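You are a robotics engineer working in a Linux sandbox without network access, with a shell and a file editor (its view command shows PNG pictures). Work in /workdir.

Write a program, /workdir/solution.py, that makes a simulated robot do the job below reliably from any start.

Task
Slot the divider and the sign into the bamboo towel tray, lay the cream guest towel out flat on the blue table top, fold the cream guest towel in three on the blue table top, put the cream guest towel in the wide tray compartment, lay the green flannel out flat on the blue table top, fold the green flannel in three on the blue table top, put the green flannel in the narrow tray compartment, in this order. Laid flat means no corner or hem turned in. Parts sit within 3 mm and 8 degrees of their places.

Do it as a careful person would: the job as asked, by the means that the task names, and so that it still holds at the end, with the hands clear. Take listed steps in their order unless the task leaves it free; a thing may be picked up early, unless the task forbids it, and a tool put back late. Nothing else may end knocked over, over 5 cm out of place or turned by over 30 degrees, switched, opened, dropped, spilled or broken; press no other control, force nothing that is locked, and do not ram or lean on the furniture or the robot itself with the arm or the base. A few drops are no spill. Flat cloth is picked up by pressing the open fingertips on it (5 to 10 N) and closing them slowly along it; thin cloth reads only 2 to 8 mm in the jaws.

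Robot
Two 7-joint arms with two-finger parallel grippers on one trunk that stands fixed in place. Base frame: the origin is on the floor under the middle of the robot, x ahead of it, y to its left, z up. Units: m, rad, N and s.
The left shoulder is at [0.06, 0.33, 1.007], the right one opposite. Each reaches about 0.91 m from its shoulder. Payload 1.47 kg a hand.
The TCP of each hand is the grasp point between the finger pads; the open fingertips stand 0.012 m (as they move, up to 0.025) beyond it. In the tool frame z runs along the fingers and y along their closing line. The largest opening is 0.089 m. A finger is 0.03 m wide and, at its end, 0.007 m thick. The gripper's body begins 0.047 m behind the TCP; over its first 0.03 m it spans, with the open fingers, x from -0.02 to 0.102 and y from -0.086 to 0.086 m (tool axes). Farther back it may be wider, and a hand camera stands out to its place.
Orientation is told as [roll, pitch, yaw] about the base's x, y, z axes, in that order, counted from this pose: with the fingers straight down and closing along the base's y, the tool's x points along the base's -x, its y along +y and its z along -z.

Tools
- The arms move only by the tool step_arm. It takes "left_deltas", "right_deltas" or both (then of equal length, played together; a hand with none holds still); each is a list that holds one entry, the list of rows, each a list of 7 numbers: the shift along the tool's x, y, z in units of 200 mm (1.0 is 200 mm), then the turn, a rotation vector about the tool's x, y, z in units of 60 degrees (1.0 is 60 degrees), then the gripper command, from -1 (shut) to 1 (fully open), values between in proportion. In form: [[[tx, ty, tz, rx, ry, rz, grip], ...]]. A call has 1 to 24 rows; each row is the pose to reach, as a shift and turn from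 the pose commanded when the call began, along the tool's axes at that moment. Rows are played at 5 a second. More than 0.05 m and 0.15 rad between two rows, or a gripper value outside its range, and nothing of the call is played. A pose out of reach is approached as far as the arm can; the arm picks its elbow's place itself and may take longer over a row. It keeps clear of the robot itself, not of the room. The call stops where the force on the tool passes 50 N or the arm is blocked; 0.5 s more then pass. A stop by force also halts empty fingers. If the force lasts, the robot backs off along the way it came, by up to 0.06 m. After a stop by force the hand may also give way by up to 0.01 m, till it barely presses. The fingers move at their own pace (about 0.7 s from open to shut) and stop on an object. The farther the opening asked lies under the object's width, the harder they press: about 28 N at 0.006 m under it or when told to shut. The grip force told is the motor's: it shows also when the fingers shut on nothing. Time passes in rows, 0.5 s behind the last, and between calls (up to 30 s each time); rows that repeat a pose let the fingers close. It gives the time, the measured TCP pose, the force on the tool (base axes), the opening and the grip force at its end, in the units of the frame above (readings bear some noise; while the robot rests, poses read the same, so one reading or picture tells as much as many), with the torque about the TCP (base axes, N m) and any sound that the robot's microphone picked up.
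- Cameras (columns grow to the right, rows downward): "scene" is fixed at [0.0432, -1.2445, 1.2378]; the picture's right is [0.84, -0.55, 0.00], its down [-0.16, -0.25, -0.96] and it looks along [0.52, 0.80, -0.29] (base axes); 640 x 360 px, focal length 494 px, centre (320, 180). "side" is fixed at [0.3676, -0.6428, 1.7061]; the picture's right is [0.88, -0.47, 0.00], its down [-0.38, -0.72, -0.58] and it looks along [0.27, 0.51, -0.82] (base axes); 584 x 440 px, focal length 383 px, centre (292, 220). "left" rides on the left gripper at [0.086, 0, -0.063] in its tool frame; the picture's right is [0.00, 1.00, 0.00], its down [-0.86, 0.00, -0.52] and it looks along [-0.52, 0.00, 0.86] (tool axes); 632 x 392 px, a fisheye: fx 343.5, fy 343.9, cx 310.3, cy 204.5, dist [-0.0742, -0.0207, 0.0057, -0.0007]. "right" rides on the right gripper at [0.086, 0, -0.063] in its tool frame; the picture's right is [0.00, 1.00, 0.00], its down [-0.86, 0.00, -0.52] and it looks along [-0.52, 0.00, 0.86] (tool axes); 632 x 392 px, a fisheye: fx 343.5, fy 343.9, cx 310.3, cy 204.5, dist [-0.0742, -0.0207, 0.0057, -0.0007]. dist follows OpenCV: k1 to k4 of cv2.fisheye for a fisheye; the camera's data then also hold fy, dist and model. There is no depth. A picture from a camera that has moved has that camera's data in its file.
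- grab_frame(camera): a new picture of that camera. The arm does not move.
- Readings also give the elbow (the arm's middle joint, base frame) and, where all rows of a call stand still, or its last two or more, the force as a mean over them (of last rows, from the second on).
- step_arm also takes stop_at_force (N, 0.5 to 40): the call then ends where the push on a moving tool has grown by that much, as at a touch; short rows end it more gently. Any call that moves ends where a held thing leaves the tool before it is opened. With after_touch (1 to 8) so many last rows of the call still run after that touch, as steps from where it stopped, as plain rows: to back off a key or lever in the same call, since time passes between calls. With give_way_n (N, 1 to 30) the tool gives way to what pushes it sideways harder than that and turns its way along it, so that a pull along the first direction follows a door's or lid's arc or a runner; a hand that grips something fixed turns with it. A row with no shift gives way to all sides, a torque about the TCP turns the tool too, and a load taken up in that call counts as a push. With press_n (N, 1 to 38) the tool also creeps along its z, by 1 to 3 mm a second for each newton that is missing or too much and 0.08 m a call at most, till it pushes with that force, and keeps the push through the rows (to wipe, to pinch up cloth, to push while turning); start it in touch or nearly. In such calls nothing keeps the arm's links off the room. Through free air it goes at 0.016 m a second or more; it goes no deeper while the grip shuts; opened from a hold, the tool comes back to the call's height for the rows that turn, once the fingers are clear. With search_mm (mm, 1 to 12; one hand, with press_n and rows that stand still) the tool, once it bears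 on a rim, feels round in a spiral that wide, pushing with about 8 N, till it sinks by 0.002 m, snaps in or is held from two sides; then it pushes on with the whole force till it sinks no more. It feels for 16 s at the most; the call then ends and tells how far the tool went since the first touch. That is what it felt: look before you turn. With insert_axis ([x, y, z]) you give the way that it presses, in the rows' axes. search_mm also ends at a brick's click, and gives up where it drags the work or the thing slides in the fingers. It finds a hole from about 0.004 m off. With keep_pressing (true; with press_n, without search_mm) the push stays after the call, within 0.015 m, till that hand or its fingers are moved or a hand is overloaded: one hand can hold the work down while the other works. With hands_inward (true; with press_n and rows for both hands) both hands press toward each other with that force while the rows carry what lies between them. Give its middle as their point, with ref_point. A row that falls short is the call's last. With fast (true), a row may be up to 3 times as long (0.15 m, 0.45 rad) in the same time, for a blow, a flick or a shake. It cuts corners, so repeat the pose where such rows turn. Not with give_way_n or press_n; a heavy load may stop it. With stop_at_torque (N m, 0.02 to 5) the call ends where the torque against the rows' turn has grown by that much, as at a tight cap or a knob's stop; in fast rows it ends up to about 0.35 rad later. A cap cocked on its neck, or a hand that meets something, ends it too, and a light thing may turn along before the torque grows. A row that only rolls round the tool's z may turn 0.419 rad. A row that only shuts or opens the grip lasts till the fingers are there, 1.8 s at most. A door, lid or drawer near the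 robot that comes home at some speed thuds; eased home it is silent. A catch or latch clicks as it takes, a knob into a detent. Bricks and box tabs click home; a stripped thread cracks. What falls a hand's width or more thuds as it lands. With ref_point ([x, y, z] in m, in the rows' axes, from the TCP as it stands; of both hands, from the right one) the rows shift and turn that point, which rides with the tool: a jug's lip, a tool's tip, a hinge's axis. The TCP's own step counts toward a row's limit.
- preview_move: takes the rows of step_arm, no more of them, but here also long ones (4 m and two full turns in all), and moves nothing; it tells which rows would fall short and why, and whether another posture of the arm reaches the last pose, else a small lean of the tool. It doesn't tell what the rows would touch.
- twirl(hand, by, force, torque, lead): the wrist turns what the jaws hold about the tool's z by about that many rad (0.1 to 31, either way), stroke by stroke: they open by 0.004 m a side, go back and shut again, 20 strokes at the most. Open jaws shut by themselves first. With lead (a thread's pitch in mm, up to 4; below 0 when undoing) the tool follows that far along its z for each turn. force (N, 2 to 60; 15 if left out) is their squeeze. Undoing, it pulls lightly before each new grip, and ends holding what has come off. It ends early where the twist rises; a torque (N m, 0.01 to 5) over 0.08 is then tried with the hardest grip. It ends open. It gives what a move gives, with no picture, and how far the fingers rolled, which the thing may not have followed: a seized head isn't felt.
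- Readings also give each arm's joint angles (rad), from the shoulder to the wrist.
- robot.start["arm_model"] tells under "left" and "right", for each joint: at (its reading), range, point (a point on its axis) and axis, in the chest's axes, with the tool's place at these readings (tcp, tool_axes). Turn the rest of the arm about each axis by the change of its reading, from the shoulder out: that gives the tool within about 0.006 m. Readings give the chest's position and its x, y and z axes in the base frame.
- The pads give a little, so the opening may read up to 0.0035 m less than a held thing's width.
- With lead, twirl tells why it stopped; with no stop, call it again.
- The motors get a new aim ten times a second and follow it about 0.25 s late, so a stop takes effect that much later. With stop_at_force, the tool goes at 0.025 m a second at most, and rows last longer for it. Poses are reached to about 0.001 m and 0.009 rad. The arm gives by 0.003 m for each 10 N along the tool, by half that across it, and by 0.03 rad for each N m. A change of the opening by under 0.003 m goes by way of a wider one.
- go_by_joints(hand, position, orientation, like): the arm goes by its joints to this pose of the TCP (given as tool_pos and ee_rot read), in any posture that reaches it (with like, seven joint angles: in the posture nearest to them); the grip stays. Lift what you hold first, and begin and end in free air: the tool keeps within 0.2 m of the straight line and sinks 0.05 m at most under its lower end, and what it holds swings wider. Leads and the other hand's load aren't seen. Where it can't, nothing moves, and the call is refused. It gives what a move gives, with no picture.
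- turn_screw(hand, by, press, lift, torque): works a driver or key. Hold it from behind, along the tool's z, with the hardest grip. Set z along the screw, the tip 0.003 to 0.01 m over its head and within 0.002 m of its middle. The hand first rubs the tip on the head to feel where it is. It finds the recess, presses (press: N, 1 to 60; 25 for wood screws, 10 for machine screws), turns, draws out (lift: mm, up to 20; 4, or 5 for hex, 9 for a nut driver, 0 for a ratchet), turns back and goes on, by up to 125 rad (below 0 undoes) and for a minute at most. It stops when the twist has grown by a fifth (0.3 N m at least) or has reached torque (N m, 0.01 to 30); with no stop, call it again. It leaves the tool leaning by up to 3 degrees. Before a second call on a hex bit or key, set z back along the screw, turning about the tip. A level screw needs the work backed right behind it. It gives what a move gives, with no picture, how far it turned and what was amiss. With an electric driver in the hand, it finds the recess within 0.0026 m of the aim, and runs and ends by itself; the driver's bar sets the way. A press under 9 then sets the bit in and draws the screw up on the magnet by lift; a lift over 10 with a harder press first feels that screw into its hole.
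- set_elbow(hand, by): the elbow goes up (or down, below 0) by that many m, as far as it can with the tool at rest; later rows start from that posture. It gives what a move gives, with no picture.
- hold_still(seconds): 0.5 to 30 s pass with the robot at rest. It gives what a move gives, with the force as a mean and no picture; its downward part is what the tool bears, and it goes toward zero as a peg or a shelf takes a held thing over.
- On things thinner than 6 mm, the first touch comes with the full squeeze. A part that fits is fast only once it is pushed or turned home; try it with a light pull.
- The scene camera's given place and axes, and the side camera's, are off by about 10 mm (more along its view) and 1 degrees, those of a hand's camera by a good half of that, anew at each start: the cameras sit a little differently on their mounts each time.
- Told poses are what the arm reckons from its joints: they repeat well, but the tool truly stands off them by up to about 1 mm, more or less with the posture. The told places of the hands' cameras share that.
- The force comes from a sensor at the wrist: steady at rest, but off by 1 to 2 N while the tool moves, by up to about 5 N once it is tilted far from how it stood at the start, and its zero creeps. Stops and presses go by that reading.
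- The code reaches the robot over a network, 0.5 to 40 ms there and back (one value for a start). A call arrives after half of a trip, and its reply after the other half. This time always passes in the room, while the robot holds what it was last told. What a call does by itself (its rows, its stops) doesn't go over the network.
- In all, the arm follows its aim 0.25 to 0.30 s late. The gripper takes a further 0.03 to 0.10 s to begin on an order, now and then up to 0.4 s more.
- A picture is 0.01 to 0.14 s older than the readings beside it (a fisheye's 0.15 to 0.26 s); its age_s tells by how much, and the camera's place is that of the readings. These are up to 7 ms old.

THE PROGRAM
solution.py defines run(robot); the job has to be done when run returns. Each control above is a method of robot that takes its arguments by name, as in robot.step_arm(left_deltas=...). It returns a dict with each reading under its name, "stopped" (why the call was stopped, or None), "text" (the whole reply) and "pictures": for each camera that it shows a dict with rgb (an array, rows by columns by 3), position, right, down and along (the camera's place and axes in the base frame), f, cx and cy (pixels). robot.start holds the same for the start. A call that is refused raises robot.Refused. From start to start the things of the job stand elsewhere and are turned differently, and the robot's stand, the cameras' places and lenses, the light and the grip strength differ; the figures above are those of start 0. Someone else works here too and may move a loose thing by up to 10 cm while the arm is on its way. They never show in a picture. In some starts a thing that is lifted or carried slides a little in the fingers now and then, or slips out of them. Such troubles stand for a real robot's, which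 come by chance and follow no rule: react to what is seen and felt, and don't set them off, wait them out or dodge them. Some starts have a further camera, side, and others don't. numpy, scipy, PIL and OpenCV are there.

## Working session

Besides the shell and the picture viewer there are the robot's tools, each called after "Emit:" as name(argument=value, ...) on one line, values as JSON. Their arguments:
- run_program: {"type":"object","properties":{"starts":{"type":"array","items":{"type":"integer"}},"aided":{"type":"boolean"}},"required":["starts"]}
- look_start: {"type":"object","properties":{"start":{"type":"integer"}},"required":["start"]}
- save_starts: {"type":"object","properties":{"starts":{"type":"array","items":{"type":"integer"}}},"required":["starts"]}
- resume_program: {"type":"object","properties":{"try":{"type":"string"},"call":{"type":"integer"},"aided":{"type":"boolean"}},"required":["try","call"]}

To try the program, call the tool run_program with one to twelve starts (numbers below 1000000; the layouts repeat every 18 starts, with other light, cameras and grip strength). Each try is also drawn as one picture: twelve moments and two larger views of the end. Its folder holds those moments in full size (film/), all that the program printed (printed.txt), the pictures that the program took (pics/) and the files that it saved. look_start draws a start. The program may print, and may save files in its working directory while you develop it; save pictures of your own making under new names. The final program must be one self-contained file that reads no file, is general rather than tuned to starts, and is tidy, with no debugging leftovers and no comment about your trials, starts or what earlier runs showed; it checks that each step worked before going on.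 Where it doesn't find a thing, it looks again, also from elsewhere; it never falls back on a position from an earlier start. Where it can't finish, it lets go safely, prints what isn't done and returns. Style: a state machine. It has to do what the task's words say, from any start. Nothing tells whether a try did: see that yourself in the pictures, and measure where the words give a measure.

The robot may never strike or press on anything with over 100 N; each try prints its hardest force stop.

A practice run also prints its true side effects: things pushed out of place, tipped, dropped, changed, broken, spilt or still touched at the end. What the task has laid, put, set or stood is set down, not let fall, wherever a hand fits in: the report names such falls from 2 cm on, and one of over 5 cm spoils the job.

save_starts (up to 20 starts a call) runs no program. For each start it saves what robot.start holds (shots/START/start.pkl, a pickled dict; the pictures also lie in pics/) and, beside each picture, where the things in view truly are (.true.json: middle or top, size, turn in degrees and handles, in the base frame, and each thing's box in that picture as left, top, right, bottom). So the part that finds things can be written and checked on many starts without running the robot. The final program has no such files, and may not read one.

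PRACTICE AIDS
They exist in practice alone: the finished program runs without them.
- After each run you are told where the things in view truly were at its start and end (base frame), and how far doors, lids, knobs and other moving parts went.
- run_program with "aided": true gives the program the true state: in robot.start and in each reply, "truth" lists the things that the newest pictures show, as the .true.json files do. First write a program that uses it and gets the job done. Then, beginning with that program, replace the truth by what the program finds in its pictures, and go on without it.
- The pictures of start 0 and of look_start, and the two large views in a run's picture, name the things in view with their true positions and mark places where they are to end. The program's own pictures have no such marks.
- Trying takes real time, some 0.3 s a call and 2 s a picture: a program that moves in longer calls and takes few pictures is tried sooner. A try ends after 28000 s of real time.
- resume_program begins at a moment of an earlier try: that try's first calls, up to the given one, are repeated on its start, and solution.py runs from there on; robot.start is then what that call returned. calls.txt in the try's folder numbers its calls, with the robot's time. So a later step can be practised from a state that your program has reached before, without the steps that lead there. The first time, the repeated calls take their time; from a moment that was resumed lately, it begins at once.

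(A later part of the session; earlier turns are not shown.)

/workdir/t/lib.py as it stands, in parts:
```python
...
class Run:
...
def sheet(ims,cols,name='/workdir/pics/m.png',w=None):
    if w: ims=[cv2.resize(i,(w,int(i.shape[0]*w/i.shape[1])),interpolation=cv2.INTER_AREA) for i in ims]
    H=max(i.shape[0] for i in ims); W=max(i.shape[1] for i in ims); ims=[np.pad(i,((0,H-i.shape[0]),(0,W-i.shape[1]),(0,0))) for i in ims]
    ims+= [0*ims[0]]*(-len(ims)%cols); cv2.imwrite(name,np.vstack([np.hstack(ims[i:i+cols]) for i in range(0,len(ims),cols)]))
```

```bash
cd /workdir; cat src/f_parts.py; grep -v 'drift\|posture\|joints' runs/034_start501/log.txt | cut -c1-260 | head -70
```

```text
# ---------------------------------------------------------------- the divider and the sign

class Fitter:
    """Finds a part, stands it up if it has fallen, and slots it into the tray."""

    def __init__(self, scene, part, pictures):
        self.scene, self.body, self.part = scene, scene.body, part
        self.spot = scene.table.spot_part(part, pictures, {})
        self.place = None       # where it rests, or where it is to go back to
        self.hold = {}          # by hand: the hand's pose in the part's frame
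        self.snags = 0          # how often the tray has been in the way of seeing or taking it as it lies

    def locate(self):
        """Finds the part. Tells whether it sits in its seat."""
        scene, part = self.scene, self.part
        for variant in (0, 1, 0, 1):
            if self.spot is None:
                self.spot = scene.table.spot_part(part, scene.look_all_over(variant), scene.others(part))
            if self.spot is None:
                self.spot = moved(scene.tray, part.seat)[:2]
            pictures = scene.look_around(self.spot, height=0.36 + 0.06 * variant)
            log("truth", truth(self.part.name))  #DBG
            if scene.over_tray(self.spot, 0.03):
                scene.find_tray(pictures)
                if self.is_in_place(pictures):
                    return True
            self.spot = scene.table.spot_part(part, pictures, scene.others(part), self.spot)
            if self.spot is not None:
                floor = TABLE_Z + TRAY_FLOOR * scene.over_tray(self.spot, -0.01)
                self.place = fit_part(part, pictures, self.spot, floor, scene.others(part))
                if self.place is not None:
                    return False
        if self.spot is None or not scene.over_tray(self.spot, 0.06):
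            raise Setback(f"the {part.name} is not in sight")
        self.place, self.snags = frame(vec(*self.spot, TABLE_Z + 0.012) - part.middle), 2
        return False

    def is_in_place(self, pictures):
        """Whether the pictures show it in its seat. Less is asked of a part seen there before, as cloth may hide its edges."""
        seat = self.scene.tray @ frame(self.part.seat)
        rays = part_rays(self.part, pictures, seat, 0.03, self.scene.others(self.part))
        _, agreement = fit_outline(self.part.boxes, seat, rays, vec(0.001, 0.001, 0.001, 0.005, 0.005, 0.005), (0.003, 0.001))
        log("seat", len(rays), agreement)  #DBG
        return agreement > (0.35 if self.part in self.scene.fitted else 0.5) and agreement * len(rays) > 1000 * self.part.length

    def is_upright(self):
        return self.place[2, 2] > 0.95

    def grasp(self, hand, grip):
        """The hand's pose for a grip of the part as it rests: from above, with the wrist in the middle of its range."""
        poses = [hand_pose(hand, self.place @ turn @ grip.matrix, grip.opening) for turn in self.part.turns]
        return wrist_free(hand, min(poses, key=lambda pose: 5 * pose.pointing[2] + abs(pose.yaw - mid_yaw(hand, pose.p))))

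    def picking_hand(self):
        seating = self.scene.hand_at_tray()
        strain = {hand: extra_lean(hand, self.grasp(hand, self.part.grips[0])) for hand in HANDS}
        return seating if strain[seating] < self.part.length - 0.04 else min(HANDS, key=strain.get)

    def pick(self, hand, grip):
        """Takes the part after a last look from close by, since it may have been moved."""
        body, part = self.body, self.part
        grasp = self.grasp(hand, grip)
        hover = leaning(hand, grasp).back(0.07 + 0.4 * (part.length - 0.08))
        body.hurry({hand: hover, OTHER[hand]: aside(OTHER[hand], grasp.p[1])}, hold=3)
        rays = part_rays(part, [self.scene.look(hand)], self.place, 0.03, self.scene.others(part))
        seen, agreement = fit_outline(part.boxes, self.place, rays, vec(0.003, 0.003, 0.001, 0, 0, 0.03), (0.003, 0.001))
        log("hover", hand, len(rays), agreement, (seen - self.place)[:3, 3], heading((inv(self.place) @ seen)[:2, 0]), grasp.yaw, leaning(hand, grasp).lean)  #DBG
        shift = norm((seen - self.place)[:3, 3])
        at_tray = self.scene.over_tray(self.spot, 0.05)
        if agreement < (0.35 if at_tray else 0.55) or shift > 0.012:
            self.snags += at_tray
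            raise Setback(f"the {part.name} is no longer where it was")
        if shift > 0.005:
            self.place = seen
        square = self.grasp(hand, grip)
        square = square.but(z=max(square.p[2], TABLE_Z + 0.027), yaw=nearest(square.yaw, grasp.yaw))
        grasp = leaning(hand, square)
        body.go(hand, grasp.back(0.06 if at_tray else 0.03))
        if body.go(hand, grasp, step=0.005, stop_at_force=6):
            self.snags += at_tray
            raise Setback(f"the fingers met something on their way to the {part.name}")
        pointing = grasp.pointing @ square.matrix[:3, :3]
        jaws = square.matrix @ frame(spin=(0, math.atan2(pointing[0], pointing[2]), 0))
        self.place = min((self.place @ turn for turn in part.turns), key=lambda place: norm(place @ grip.matrix - jaws))
        self.close(hand, inv(self.place) @ jaws)

    def close(self, hand, hold):
        self.body.grip([hand], 0)
        st(self.body, "closed", [hand])  #DBG
        widths = np.ptp(self.part.boxes[..., abs(hold[:3, 1]).argmax()], axis=1)
        if abs(widths - self.body.opening(hand)).min() > 0.005:
            self.release(hand)
            raise Setback(f"the {self.part.name} is not properly in the jaws")
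        self.hold[hand], self.snags = hold, 0

    def release(self, hand):
        self.hold.pop(hand, None)
        self.body.grip([hand], min(MAX_OPENING, self.body.opening(hand) + 0.022))
        self.body.go(hand, self.body.aim[hand].back(0.08))

    def holding_at(self, hand, place):
        return hand_pose(hand, place @ self.hold[hand], 0)

    def carry(self, hand, place):
        """Lifts the part, turns it where it is clear of the leaflet, and brings it over the place."""
        start, end = self.body.aim[hand], self.holding_at(hand, place)
        z = max(start.p[2], TABLE_Z + 0.135)
        x = min(start.p[0], self.scene.leaflet_front(start.p[1]) - self.part.length / 2 - 0.03)
        turning = start.but(z=z, shift=(x - start.p[0], 0, 0))
        self.spot = None
        self.body.go(hand, start.but(z=z), turning, turning.but(yaw=end.yaw, lean=end.lean), end.but(z=z), end, hold=2)
        self.spot = place[:2, 3]

    def set_down(self, hand):
        self.carry(hand, frame((0, 0, 0.02)) @ self.place)
        self.body.go(hand, *(self.holding_at(hand, frame((0, 0, z)) @ self.place) for z in (0.018, -0.008)), step=0.002, stop_at_force=4)
        self.release(hand)

    def put_back(self):
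        for hand in list(self.hold):
            try:
                if self.body.holds(hand):
                    self.set_down(hand)
            finally:
                self.hold.pop(hand, None)

    def free_place(self, hand):
        """A bare place where this hand can stand the part for the hand that seats it."""
        scene, cells = self.scene, self.scene.table.cells
        bare = shown(scene.look_all_over(), "table", at_height(cells, TABLE_Z))[0] > 0.2
        own = moved(inv(self.place), at_height(cells, moved(self.place, self.part.middle)[2])) - self.part.middle
        bare |= (abs(own) < np.ptp(self.part.corners, axis=0) / 2 + 0.025).all(-1) & ~scene.over_tray(cells, 0)
        room = ndimage.minimum_filter1d(ndimage.distance_transform_edt(np.pad(bare, 1))[1:-1, 1:-1] * Table.CELL,
                                        int(np.ptp(self.part.corners[:, 0]) / Table.CELL), axis=0)
        reach = np.maximum(*(norm(cells - SHOULDER[h][:2], axis=-1) for h in (hand, scene.hand_at_tray())))
        score = 8 * np.minimum(room, 0.07 + self.part.corners[:, 1].max()) - np.maximum(reach, 0.64) - 0.1 * norm(cells - (0.55, 0), axis=-1)
        return on_table(*cells.reshape(-1, 2)[score.argmax()], 0)

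    def bring(self):
        """Stands the part where the hand that seats it can take it well."""
        hand = self.picking_hand()
        place = self.free_place(hand)
        self.pick(hand, self.part.grips[0])
        self.place = place
        self.set_down(hand)

    def grip_from_above(self):
        """The hand and the grip that come to the part most nearly from above."""
        def strain(choice):
            pose = self.grasp(*choice)
            return norm(pose.lean) + 2 * extra_lean(choice[0], pose) + 0.1 * norm(pose.p - SHOULDER[choice[0]])

        return min(((hand, Pose(grip.p * (1, side, 1), side * grip.yaw, grip.lean * (1, side), grip.opening))
                    for hand, side in SIDE.items() for grip in self.part.grips), key=strain)

    def is_hemmed_in(self):
        return self.snags >= 2 or norm(self.grasp(*self.grip_from_above()).lean) > 0.8

    def nudge(self):
        """Draws the part away from the tray's walls under the fingertips."""
        body, middle = self.body, moved(self.place, self.part.middle)
        hand = min(HANDS, key=lambda h: norm(middle - SHOULDER[h]))
        shift = max((0.035 * along(angle) for angle in np.arange(16) * PI / 8), key=lambda s: self.scene.to_wood(middle[:2] + s).min())
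        touch = Pose(middle + (0, 0, 0.02), mid_yaw(hand, middle), opening=0.004)
        self.snags = 0
        body.hurry({hand: touch.but(z=TABLE_Z + 0.14), OTHER[hand]: aside(OTHER[hand], middle[1])}, hold=1)
        body.go(hand, touch, step=0.004, stop_at_force=3)
        st(body, "nudge", [hand])  #DBG
        body.play({hand: [body.aim[hand].but(shift=(*(s * shift), 0)) for s in np.linspace(0, 1, 10)]}, press_n=4)
        st(body, "nudged", [hand])  #DBG
        body.go(hand, body.aim[hand].back(0.08))

    def stand_up(self):
        """Stands the fallen part on the table."""
        hand, grip = self.grip_from_above()
        lies_flat = norm(grip.lean) > 1
        place = self.free_place(OTHER[hand] if lies_flat else hand)
        self.pick(hand, grip)
        if lies_flat:
            hand = self.hand_over(hand, place)
        self.place = place
        self.set_down(hand)

    def hand_over(self, giver, place):
        """Offers the part to the other hand, which can stand it at the place. Gives that hand."""
        body, grip, taker, side = self.body, self.part.offer, OTHER[giver], SIDE[giver]
        pointing = self.hold[giver][:3, 2]
        y, z = side * unit(grip.pointing - pointing), -unit(grip.pointing + pointing)
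        offered = frame((self.scene.table.low[0] / 2 + 0.38, 0, TABLE_Z + 0.14))
        offered[:3, :3] = np.cross(y, z), y, z
        self.spot = None
        lifted = body.aim[giver].but(z=TABLE_Z + 0.2)
        body.go(giver, lifted)
        drawn_in = wrist_free(giver, Pose((offered[0, 3], side * 0.1, lifted.p[2]), lifted.yaw, opening=0))
        offer, take = self.holding_at(giver, offered), hand_pose(taker, offered @ grip.matrix, grip.opening)
        body.move({giver: drawn_in, taker: aside(taker, 0)}, {giver: offer, taker: aside(taker, 0)},
                  {giver: offer, taker: take.back(0.16)}, {giver: offer, taker: take.back(0.05)}, hold=1)
        st(body, "offered"); log(body.last["left_joint angles"], body.last["right_joint angles"]); snap(body)  #DBG
        if body.go(taker, take, step=0.005, stop_at_force=6):
            raise Setback(f"the fingers met the {self.part.name} too early")
        self.close(taker, grip.matrix)
        snap(body)  #DBG
        self.place = place
        self.release(giver)
        body.go(giver, body.aim[giver].back(0.06), aside(giver, place[1, 3]))
        return taker

    def slot_in(self):
        hand = self.scene.hand_at_tray()
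        self.pick(hand, self.part.grips[0])
        for _ in range(2):
            self.carry(hand, self.scene.tray @ self.over_seat(*self.part.hover))
            tray = self.line_up(hand)
            if (self.enter_slots if self.part is DIVIDER else self.enter_socket)(hand, tray):
                return self.release(hand)
        raise Setback(f"the {self.part.name} did not go into its seat")

    def over_seat(self, x, y, z):
        return frame(vec(*self.part.seat[:2], TRAY_RIM) + (x, y, z))

    def line_up(self, hand):
        """Looks at the held part and its seat together. Gives the tray's place as that picture shows it."""
        body, part, tray = self.body, self.part, self.scene.tray
        for _ in range(3):
            picture, tool = self.scene.look(hand), body.aim[hand].matrix
            before, tray = tray, self.scene.tray_in(picture)
            guess = tool @ inv(self.hold[hand])
            rays = part_rays(part, [picture], guess, 0.015, self.scene.others(part))
            held, agreement = fit_outline(part.boxes, guess, rays, vec(0.004, 0.003, 0.005, 0.003, 0.03, 0.003), (0.004, 0.001, 0.0002))
            if tray is None or agreement < 0.5 or not body.holds(hand):
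                raise Setback(f"the {part.name} and its seat are not both in sight")
            self.hold[hand] = inv(held) @ tool
            self.scene.tray = on_table(*tray[:2, 3], heading(tray[:2, 0]))
            log("line", (inv(guess) @ held)[:3, 3], cv2.Rodrigues((inv(guess) @ held)[:3, :3])[0].ravel(), agreement, "seen", moved(held, part.middle), "tray z", tray[2, 3], truth(part.name))  #DBG
            if norm((tray - before)[:2, 3]) < 0.015:
                break
            body.go(hand, self.holding_at(hand, tray @ self.over_seat(*part.hover)), step=0.02, hold=2)
        return tray

    def push_home(self, hand, at_mouth):
        """Pushes the part straight down from the mouth of its seat. Tells whether it went in."""
        depth = TRAY_RIM - TRAY_FLOOR
        self.body.go(hand, at_mouth.but(shift=(0, 0, -depth - 0.012)), step=0.003, stop_at_force=7)
        st(self.body, "home %.4f" % (self.body.aim[hand].p[2] - at_mouth.p[2] + depth), [hand])  #DBG
        return at_mouth.p[2] - self.body.aim[hand].p[2] > 0.6 * depth

    def enter_slots(self, hand, tray):
        """Weaves the divider's near end into its slot, draws it against the wall and weaves the far end in after it."""
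        body, part = self.body, self.part
        share = np.linspace(0, 1, 25)[1:]
        weaving = list(zip(share, 0.004 * np.sin(10 * PI * share)))

        def pose(x, y, z, pitch=-0.08, yaw=0.0):
            return self.holding_at(hand, tray @ self.over_seat(x, y, z) @ frame(spin=(0, pitch, yaw), about=(-part.length / 2, 0, 0)))

        body.go(hand, pose(0.004, 0, 0.008), step=0.02, spin=0.1)
        if body.play({hand: [pose(0.004, w, 0.006 - 0.018 * s) for s, w in weaving]}, stop_at_force=5):
            return False
        body.go(hand, pose(-0.003, 0, -0.012), step=0.002)
        body.play({hand: [pose(-0.003 - 0.002 * s, 0, -0.012, 0.08 * (s - 1), 1.2 * w / part.length) for s, w in weaving]})
        return self.push_home(hand, pose(-0.005, 0, 0, 0))

    def enter_socket(self, hand, tray):
        """Tries the sign's foot lightly at points round the socket's middle, until it sinks in."""
        body = self.body

        def pose(xy, z):
            return self.holding_at(hand, tray @ self.over_seat(*xy, z))

        clear = 0.008
        for k in range(24):
            xy = 0.0006 * math.sqrt(k) * along(2.4 * k)
            body.go(hand, body.aim[hand].but(z=pose(xy, clear).p[2]), pose(xy, clear), step=0.01)
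            body.go(hand, pose(xy, clear - 0.02), step=0.0012, stop_at_force=3.5)
            reached = body.aim[hand].p[2] - pose(xy, 0).p[2]
            st(body, "peck %d %.4f %s" % (k, reached, _r((body.measured(hand, 0).matrix @ inv(self.hold[hand]) - tray @ self.over_seat(0, 0, 0))[:2, 3])), [hand])  #DBG
            if reached < clear - 0.017:
                return self.push_home(hand, pose(xy, 0))
            clear = reached + 0.004
        return False


[    0] STATE SURVEY divider t=0.0
[   44] mounts 2530 [[[3.5203, -0.132, 4.7334], [-0.6467, 0.8025, 6.0475]], [[-0.0032, 3.3654, -11.451], [-4.1553, -5.1573, -0.0904]]]
[   46] table [0.21, -0.9404] [0.925, 0.55] leaflet [0.1425, -0.0102] -0.04 1.6098
[   47] tray [0.4637, -0.5742] -0.0009 3949 0.924
[   59] STATE INSPECT_PART divider t=23.5
[   73] unwind [[-2.231, -0.642, 2.501, 1.194, 0.555, 1.145, 0.262]]
[   76] truth {'name': 'dark divider', 'centre': [0.62, -0.193, 0.762], 'size': [0.014, 0.319, 0.044], 'yaw': -160.0, 'tilt': 0, 'foot_top_z': [0.74, 0.784]}
[   78] part divider [0.6191, -0.1923] 2319 0.6435 0.6461 [0.6188, -0.1926, 0.762] [0.0, 0.0, 1.0] -1.2304
[   78] STATE SLOT_IN divider t=36.8
[   83] hover right 564 1.0 [-0.0009, 0.0004, -0.0004] -0.0012 -1.2304 [0.0, 0.0]
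[   89] closed t=45.6  ['r', [0.6185, -0.1931, 0.7806], [0.3, -0.1, -0.1], 0.014] 
[   98] ! t=53.0 stopped in row 7 (right hand): the held thing left the tool; the comma ['r', [0.4657, -0.5777, 0.8773], [-0.1, -2.1, 1.0], 0.0] {'heard': 'thud'}
[   98]   q [[-1.855, 0.838, 1.534, 2.091, -0.925, 1.204, 0.103]] [[[0.4637, -0.6002, 0.91], -3.1425, [0.0, 0.0]]]
[   98] SETBACK stopped in row 7 (right hand): the held thing left the tool; the commanded pose is now the measured one 
[   98] STATE RECOVER divider t=53.0
[  100] unwind [[-1.862, 0.96, 2.271, 2.225, -0.677, 1.635, 0.628], [-1.876, 0.817, 1.587, 2.072, -0.881, 1.244, 0.08]]
[  104] STATE INSPECT_PART divider t=57.9
[  122] unwind [[-1.862, -0.689, 2.478, 1.159, 0.503, 1.056, 0.637]]
[  125] truth {'name': 'dark divider', 'centre': [0.491, -0.403, 0.762], 'size': [0.014, 0.319, 0.044], 'yaw': 90.0, 'tilt': 0, 'foot_top_z': [0.74, 0.784]}
[  126] tray [0.4645, -0.5735] 0.001 2007 0.8792
[  126] seat 66 0.0
[  128] part divider [0.49, -0.4054] 2252 0.6562 0.717 [0.4905, -0.4028, 0.762] [0.0, 0.0, 1.0] 0.0015
[  128] STATE SLOT_IN divider t=70.2
[  132] hover right 620 0.6763 [0.0009, 0.0002, 0.0001] 0.0006 -3.1401 [0.0, 0.0]
[  144] closed t=83.9  ['r', [0.4918, -0.403, 0.7807], [-0.6, -2.5, 0.0], 0.022] 
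[  147] SETBACK the divider is not properly in the jaws 
[  147] STATE RECOVER divider t=85.9
[  149] unwind [[-1.864, 0.955, 2.272, 2.225, -0.682, 1.635, 0.623], [-1.614, 1.033, 1.756, 2.192, -1.031, 1.395, 0.583]]
[  152] STATE INSPECT_PART divider t=90.6
[  160] unwind [[-1.925, -0.686, 2.583, 1.129, 0.424, 1.054, 0.681]]
[  165] truth {'name': 'dark divider', 'centre': [0.491, -0.4, 0.762], 'size': [0.014, 0.319, 0.044], 'yaw': 90.0, 'tilt': 0, 'foot_top_z': [0.74, 0.784]}
[  165] tray [0.4644, -0.5666] -0.0022 2020 0.9424
[  165] seat 0 0.0
[  167] part divider [0.49, -0.3979] 2254 0.7846 0.7834 [0.4901, -0.3989, 0.762] [0.0, 0.0, 1.0] -0.0058
[  167] STATE SLOT_IN divider t=100.2
[  172] hover right 623 0.9423 [0.001, 0.0, -0.0002] 0.0004 -3.1474 [0.0, 0.0]
[  184] closed t=114.1  ['r', [0.4907, -0.399, 0.7799], [0.4, -2.0, -0.2], 0.022] 
[  187] SETBACK the divider is not properly in the jaws 
[  187] STATE RECOVER divider t=116.2
[  189] unwind [[-1.862, 0.955, 2.267, 2.222, -0.677, 1.635, 0.623], [-1.604, 1.03, 1.756, 2.189, -1.026, 1.398, 0.593]]
[  193] STATE INSPECT_PART divider t=120.9
[  202] unwind [[-1.918, -0.653, 2.581, 1.183, 0.421, 1.028, 0.67]]
[  206] truth {'name': 'dark divider', 'centre': [0.491, -0.396, 0.762], 'size': [0.014, 0.319, 0.044], 'yaw': 90.0, 'tilt': 0, 'foot_top_z': [0.74, 0.784]}
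[  206] tray [0.4642, -0.5628] -0.0072 2020 0.9786
[  206] seat 74 0.0
[  207] part divider [0.49, -0.3954] 2333 0.75 0.7485 [0.49, -0.3948, 0.762] [0.0, 0.0, 1.0] -0.008
[  207] STATE SLOT_IN divider t=128.8
[  212] hover right 645 0.9163 [0.0011, -0.0001, -0.0002] 0.0021 -3.1495 [0.0, 0.0]
[  224] closed t=142.2  ['r', [0.4899, -0.3952, 0.78], [0.4, -3.1, 0.6], 0.022] 
[  226] SETBACK the divider is not properly in the jaws 
[  226] STATE RECOVER divider t=144.2
[  228] unwind [[-1.861, 0.953, 2.267, 2.22, -0.679, 1.639, 0.618], [-1.595, 1.021, 1.754, 2.194, -1.023, 1.391, 0.606]]
[  232] STATE INSPECT_PART divider t=148.8
[  240] unwind [[-1.92, -0.637, 2.594, 1.203, 0.398, 1.012, 0.672]]
[  245] truth {'name': 'dark divider', 'centre': [0.491, -0.392, 0.762], 'size': [0.014, 0.319, 0.044], 'yaw': 90.0, 'tilt': 0, 'foot_top_z': [0.74, 0.784]}
[  245] tray [0.4634, -0.5588] -0.0097 2016 0.9012
[  245] seat 34 0.0
[  247] part divider [0.49, -0.3889] 2218 0.7805 0.7855 [0.4899, -0.391, 0.762] [0.0, 0.0, 1.0] -0.0101
[  247] STATE SLOT_IN divider t=158.2
[  252] hover right 590 1.0 [0.0014, 0.0003, -0.0003] 0.002 -3.1517 [0.0, 0.0]
[  264] closed t=172.4  ['r', [0.4906, -0.3916, 0.7808], [0.7, -3.2, 0.4], 0.022] 
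[  266] SETBACK the divider is not properly in the jaws 
[  266] STATE RECOVER divider t=174.4
[  268] unwind [[-1.861, 0.953, 2.264, 2.22, -0.675, 1.639, 0.621], [-1.593, 1.019, 1.754, 2.199, -1.021, 1.382, 0.616]]
[  271] STATE INSPECT_PART divider t=179.1
[  279] unwind [[-1.981, -0.745, 2.609, 0.995, 0.394, 1.161, 0.71]]
[  284] truth {'name': 'dark divider', 'centre': [0.491, -0.388, 0.762], 'size': [0.014, 0.319, 0.044], 'yaw': 89.0, 'tilt': 0, 'foot_top_z': [0.74, 0.784]}
[  284] tray [0.4632, -0.5556] -0.0123 2011 0.9725
[  284] seat 0 0.0
[  285] part divider [0.49, -0.3879] 2250 0.7826 0.7866 [0.4905, -0.3876, 0.762] [0.0, 0.0, 1.0] -0.0126
```

View /workdir/runs/034_start501/film.png

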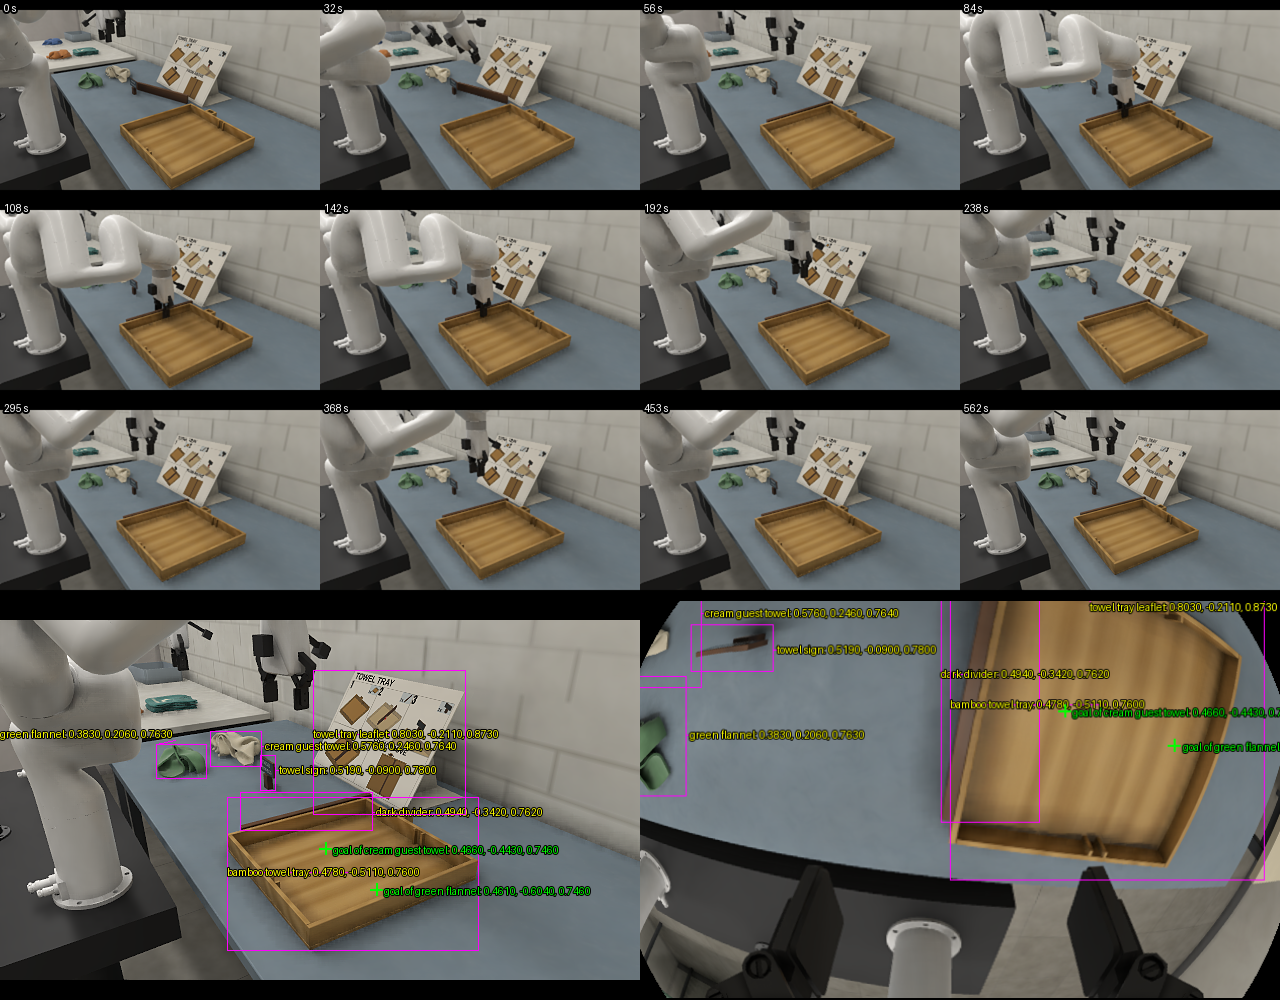

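```bash
cd /workdir && grep -v 'drift\|posture\|^.\{8\}joints' runs/034_start507/log.txt | cut -c9-300 | grep -n "STATE\|SETBACK\|^!\|^  q\|^tray\|crease\|stowed\|^miss" | tail -n 95
```

```text
1:STATE SURVEY divider t=0.0
4:tray [0.5653, -0.2262] 0.0017 5360 0.9891
5:STATE INSPECT_PART divider t=20.8
9:STATE SLOT_IN divider t=34.0
12:tray [0.5664, -0.2259] 0.0003 586 1.0
15:STATE INSPECT_PART divider t=69.0
18:tray [0.5634, -0.2256] -0.0001 2694 0.9483
20:STATE INSPECT_PART sign t=78.0
23:STATE BRING sign t=83.0
26:STATE INSPECT_PART sign t=105.7
29:STATE SLOT_IN sign t=109.4
32:! t=122.5 stopped in row 14 (right hand): the held thing left the tool; the comm ['r', [0.7196, -0.1713, 0.8629], [0.3, 0.1, -0.1], 0.0] 
33:  q [[-0.485, 0.824, 0.948, 1.66, -1.176, 0.754, 0.96]] [[[0.7189, -0.1707, 0.862], -3.1417, [0.45, -0.0001]]]
34:SETBACK stopped in row 14 (right hand): the held thing left the tool; the commanded pose is now the measured one 
35:STATE RECOVER sign t=122.5
37:STATE INSPECT_PART sign t=130.1
39:tray [0.5633, -0.226] -0.0009 2195 0.9821
42:STATE SLOT_IN sign t=138.4
45:tray [0.5627, -0.2265] -0.0001 247 1.0
58:STATE INSPECT_PART sign t=186.8
60:tray [0.5631, -0.2256] 0.0008 2023 0.9844
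62:STATE MAKE_ROOM cream guest towel t=191.5
65:STATE MAKE_ROOM cream guest towel t=214.2
68:STATE INSPECT_CLOTH cream guest towel t=224.0
72:STATE DRAG_OUT cream guest towel t=228.5
75:STATE INSPECT_CLOTH cream guest towel t=248.9
80:STATE SPREAD cream guest towel t=256.1
84:STATE INSPECT_CLOTH cream guest towel t=285.7
88:STATE SPREAD cream guest towel t=289.8
92:STATE INSPECT_CLOTH cream guest towel t=313.0
95:STATE SPREAD cream guest towel t=317.7
99:STATE INSPECT_CLOTH cream guest towel t=341.9
102:STATE FOLD cream guest towel t=346.0
105:STATE INSPECT_CLOTH cream guest towel t=359.2
108:crease 0.01
109:STATE FOLD cream guest towel t=363.8
110:STATE INSPECT_CLOTH cream guest towel t=372.3
113:crease 0.0087
114:STATE FOLD cream guest towel t=376.2
117:STATE INSPECT_CLOTH cream guest towel t=388.8
121:crease 0.0216
122:STATE STOW cream guest towel t=398.2
124:tray [0.5638, -0.2251] -0.0012 549 0.9971
126:miss -0.004
129:STATE INSPECT_CLOTH cream guest towel t=420.3
132:tray [0.5635, -0.2256] -0.0007 2411 0.997
133:stowed 1.0672 0.0
134:STATE INSPECT_CLOTH green flannel t=428.0
139:STATE DRAG_OUT green flannel t=438.3
142:STATE INSPECT_CLOTH green flannel t=457.4
147:STATE SPREAD green flannel t=463.8
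151:STATE INSPECT_CLOTH green flannel t=485.8
155:STATE SPREAD green flannel t=489.8
159:STATE INSPECT_CLOTH green flannel t=510.9
162:STATE FOLD green flannel t=514.8
163:! t=517.4 stopped in row 8 (right hand): the force on the tool passed its limit  ['l', [0.3517, -0.0372, 0.8034], [1.1, 1.4, -1.8], 0.034] ['r', [0.5735, -0.0455, 0.8043], [-1.3, -1.1, 3.0], 0.0343] {'stops so far': '1, the hardest at 50 N'}
164:  q [[-0.319, 0.887, 1.349, 2.14, -1.031, 1.08, 1.546], [-0.354, 1.052, 1.196, 1.637, -1.035, 1.222, 1.141]] [[[0.3533, -0.0371, 0.777], 3.0908, [0.0, 0.0]], [[0.5723, -0.0451, 0.777], -3.1923, [0.0, 0.0]]]
165:SETBACK stopped in row 8 (right hand): the force on the tool passed its limit at 50 N (the readings are from after the stop); the commanded pose is now the measured one 
166:STATE RECOVER green flannel t=517.4
168:STATE INSPECT_CLOTH green flannel t=523.5
171:STATE FOLD green flannel t=526.9
173:! t=534.8 stopped in row 3 (right hand): the held thing left the tool; the comma ['l', [0.352, -0.0168, 0.7785], [0.0, -0.2, 0.5], 0.0043] ['r', [0.5727, -0.0221, 0.7814], [-0.1, 0.7, 0.9], 0.0332] {'stops so far': '1, the hardest at 50 N'}
174:  q [[-0.084, 0.478, 0.942, 2.274, -0.628, 0.672, 1.274], [-0.096, 0.859, 0.813, 1.632, -0.726, 0.979, 1.004]] [[[0.3557, 0.076, 0.7817], 3.098, [-0.0003, -0.007]], [[0.5787, 0.0719, 0.7857], -3.1822, [0.002, -0.0001]]]
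175:SETBACK stopped in row 3 (right hand): the held thing left the tool; the commanded pose is now the measured one 
176:STATE RECOVER green flannel t=534.8
178:STATE INSPECT_CLOTH green flannel t=547.7
181:STATE SPREAD green flannel t=551.2
184:! t=571.0 stopped in row 15 (right hand): the force on the tool passed its limit ['l', [0.3876, 0.2025, 0.7798], [0.5, 0.1, -0.6], 0.0043] ['r', [0.4004, 0.0046, 0.8054], [0.1, 1.7, 1.6], 0.0051] {'stops so far': '2, the hardest at 57 N'}
185:  q [[-1.255, -0.11, 1.667, 2.67, 0.246, 0.473, 1.761], [-0.358, 0.672, 1.206, 2.169, -0.878, 0.887, -0.176]] [[[0.385, 0.202, 0.778], 4.7124, [0.0, 0.0]], [[0.385, -0.0035, 0.778], -1.5708, [0.0, 0.0]]]
186:SETBACK stopped in row 15 (right hand): the force on the tool passed its limit at 57 N (the readings are from after the stop); the commanded pose is now the measured one 
187:STATE RECOVER green flannel t=571.0
189:STATE INSPECT_CLOTH green flannel t=583.1
193:STATE SMOOTH green flannel t=590.8
194:STATE INSPECT_CLOTH green flannel t=599.1
198:STATE FOLD green flannel t=607.4
201:STATE INSPECT_CLOTH green flannel t=621.3
205:crease 0.0112
206:STATE FOLD green flannel t=631.0
209:STATE INSPECT_CLOTH green flannel t=645.3
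212:crease 0.0129
213:STATE STOW green flannel t=649.2
215:tray [0.5538, -0.2285] 0.028 218 0.9831
217:tray [0.5549, -0.2283] 0.0259 228 0.9783
219:miss -0.0336
221:tray [0.5534, -0.2167] 0.0281 267 0.9799
223:tray [0.553, -0.2049] 0.0277 282 0.9899
225:miss 0.026
228:STATE INSPECT_CLOTH green flannel t=683.8
231:tray [0.5524, -0.1781] 0.0305 2216 0.9761
232:stowed 0.9898 0.0
233:STATE CHECK_ALL [] t=692.5
235:tray [0.5518, -0.1792] 0.0301 2375 0.9904
238:stowed 1.0726 0.0
239:stowed 1.0275 0.0
```

View /workdir/runs/034_start507/film.png

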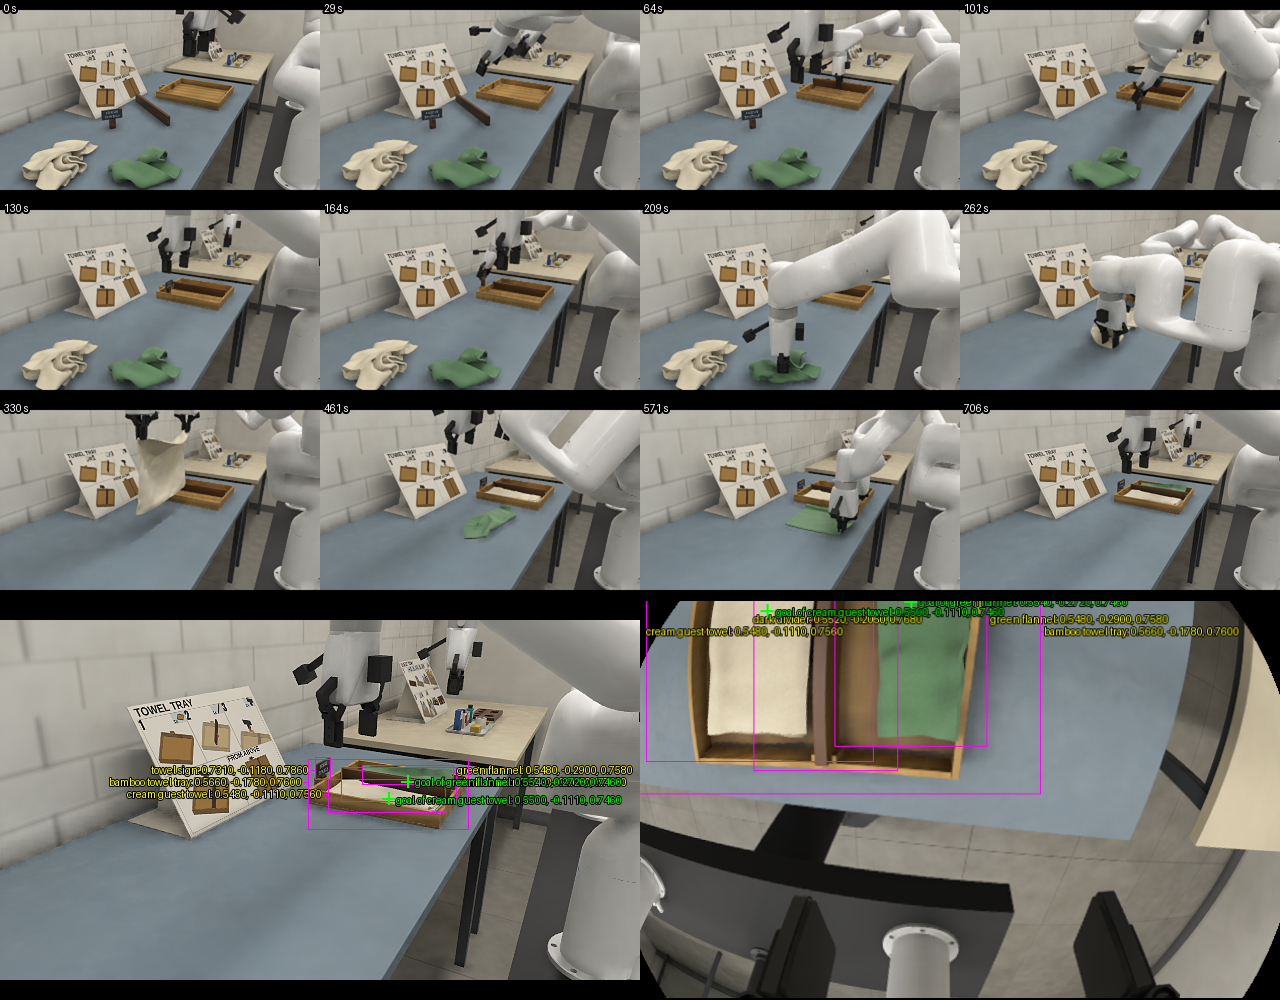

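```bash
cd /workdir && grep -v 'drift\|posture\|^.\{8\}joints' runs/034_start507/log.txt | cut -c9-280 | sed -n '147,172p;213,231p'; python3 - <<'E'
exec(open('/workdir/t/lib.py').read())
r=Run('034_start507'); obs=r.k['obs']
for i,o in enumerate(obs): print(i+1,o['name'],o['shot'],round(o['time']),end='; ')
n=[i+1 for i,o in enumerate(obs) if 485<o['time']<600]
ims=[cv2.imread(r.dir+'/o%02d.jpg'%i) for i in n]
sheet(ims,3)
E
```

```text
STATE SPREAD green flannel t=463.8
pinch t=471.5  ['l', [0.5372, 0.3022, 0.7686], [1.2, 1.0, 7.1], 0.0049] ['r', [0.5218, 0.0329, 0.7693], [1.8, -0.1, 7.2], 0.0084] 
taut 0.2625 0.2985 [0.21, 0.69]
laid t=483.4  ['l', [0.3832, 0.2888, 0.7768], [0.7, -0.4, 2.0], 0.0043] ['r', [0.3819, -0.0046, 0.7751], [1.0, 0.2, 2.7], 0.0076] 
STATE INSPECT_CLOTH green flannel t=485.8
OBS 14 0.5033 [0.4095, 0.1297] [0.51, 0.767, [[0.376, 0.319, 0.746], [0.522, 0.104, 0.743], [0.342, -0.056, 0.746], [0.52, 0.134, 0.751]]]
rect [0.1689, 0.1689] [0.0, 0.0] -0.0709 [0.0007, 0.0007, 0.0029, 0.0029] 0.5033
pair 0.097
STATE SPREAD green flannel t=489.8
pinch t=497.4  ['l', [0.4902, 0.1196, 0.7729], [1.5, -2.4, 8.8], 0.0059] ['r', [0.3445, 0.0007, 0.7706], [1.5, -0.7, 6.9], 0.0065] 
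taut 0.1815 0.1995 [2.82]
laid t=508.8  ['l', [0.3826, 0.1844, 0.7751], [0.6, -0.1, 1.7], 0.0049] ['r', [0.3836, -0.0032, 0.7753], [0.9, -0.3, 3.1], 0.0057] 
STATE INSPECT_CLOTH green flannel t=510.9
OBS 15 0.9818 [0.4713, 0.0771] [0.98, 0.753, [[0.61, 0.203, 0.747], [0.346, 0.209, 0.753], [0.332, -0.05, 0.743], [0.587, -0.06, 0.75]]]
rect [0.2637, 0.2706] [0.2595, 0.2659] -0.0391 [0.0025, 0.0025, 0.0045, 0.0075] 0.9818
STATE FOLD green flannel t=514.8
! t=517.4 stopped in row 8 (right hand): the force on the tool passed its limit  ['l', [0.3517, -0.0372, 0.8034], [1.1, 1.4, -1.8], 0.034] ['r', [0.5735, -0.0455, 0.8043], [-1.3, -1.1, 3.0], 0.0343] {'stops so far': '1, the hardest at 50 N'}
  q [[-0.319, 0.887, 1.349, 2.14, -1.031, 1.08, 1.546], [-0.354, 1.052, 1.196, 1.637, -1.035, 1.222, 1.141]] [[[0.3533, -0.0371, 0.777], 3.0908, [0.0, 0.0]], [[0.5723, -0.0451, 0.777], -3.1923, [0.0, 0.0]]]
SETBACK stopped in row 8 (right hand): the force on the tool passed its limit at 50 N (the readings are from after the stop); the commanded pose is now the measured one 
STATE RECOVER green flannel t=517.4
unwind [[-0.442, 0.799, 1.59, 2.073, -0.855, 1.253, 1.466], [-0.375, 0.929, 1.302, 1.562, -0.906, 1.372, 1.082]]
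STATE INSPECT_CLOTH green flannel t=523.5
OBS 16 0.9755 [0.4712, 0.0774] [0.98, 0.753, [[0.61, 0.203, 0.747], [0.346, 0.209, 0.753], [0.332, -0.05, 0.743], [0.587, -0.06, 0.75]]]
rect [0.2645, 0.2699] [0.2589, 0.2634] -0.0306 [0.0024, 0.0016, 0.0043, 0.0073] 0.9755
STATE FOLD green flannel t=526.9
pinch t=533.7  ['r', [0.5749, -0.026, 0.7717], [-0.1, -3.9, 7.5], 0.0332] ['l', [0.3519, -0.0219, 0.7677], [0.1, -0.7, 7.7], 0.0043] {'stops so far': '1, the hardest at 50 N'}
STATE STOW green flannel t=649.2
pinch t=657.2  ['r', [0.4126, 0.1823, 0.7732], [-1.4, 0.0, 12.1], 0.0132] {'stops so far': '2, the hardest at 57 N'}
tray [0.5538, -0.2285] 0.028 218 0.9831
peek above [0.6513, -0.3198, 1.0663] [[0.686, -0.38, 0.833], [0.638, -0.355, 1.052], [0.637, -0.297, 1.044], [0.677, -0.299, 0.825]] [0.659, -0.326, 0.954]
tray [0.5549, -0.2283] 0.0259 228 0.9783
peek above [0.6397, -0.3193, 1.0707] [[0.668, -0.377, 0.836], [0.627, -0.354, 1.057], [0.625, -0.297, 1.049], [0.658, -0.296, 0.829]] [0.645, -0.324, 0.958]
miss -0.0336
peek half [0.5705, -0.3219, 0.902] [[0.681, -0.371, 0.769], [0.558, -0.357, 0.888], [0.556, -0.299, 0.88], [0.664, -0.319, 0.756]] [0.598, -0.327, 0.82]
tray [0.5534, -0.2167] 0.0281 267 0.9799
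peek above [0.6392, -0.2862, 1.0709] [[0.678, -0.345, 0.837], [0.627, -0.321, 1.057], [0.625, -0.264, 1.049], [0.667, -0.261, 0.83]] [0.649, -0.29, 0.958]
tray [0.553, -0.2049] 0.0277 282 0.9899
peek above [0.6381, -0.2743, 1.0711] [[0.67, -0.334, 0.836], [0.626, -0.309, 1.057], [0.624, -0.252, 1.049], [0.661, -0.25, 0.829]] [0.646, -0.279, 0.958]
miss 0.026
peek half [0.5697, -0.2884, 0.9019] [[0.701, -0.313, 0.764], [0.557, -0.323, 0.888], [0.556, -0.265, 0.88], [0.677, -0.246, 0.754]] [0.598, -0.286, 0.809]
laid in t=681.3  ['r', [0.4801, -0.3007, 0.7904], [0.3, 1.1, 3.7], 0.0127] {'stops so far': '2, the hardest at 57 N'}
STATE INSPECT_CLOTH green flannel t=683.8
unwind [[-2.061, -0.611, 2.529, 1.084, 0.415, 1.187, 0.532]]
OBS 22 0.2525 [0.5644, -0.2816] [0.32, 0.792, [[0.694, -0.312, 0.771], [0.432, -0.336, 0.792], [0.424, -0.27, 0.759], [0.672, -0.244, 0.754]]]
tray [0.5524, -0.1781] 0.0305 2216 0.9761
1 green 54 196; 2 green 58 224; 3 cream 62 228; 4 cream 66 256; 5 cream 70 290; 6 cream 74 318; 7 cream 78 346; 8 cream 82 364; 9 cream 86 376; 10 cream 90 398; 11 cream 96 428; 12 green 100 438; 13 green 104 464; 14 green 108 490; 15 green 112 515; 16 green 116 527; 17 green 120 551; 18 green 124 591; 19 green 128 607; 20 green 132 631; 21 green 136 649; 22 green 146 692; 
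```

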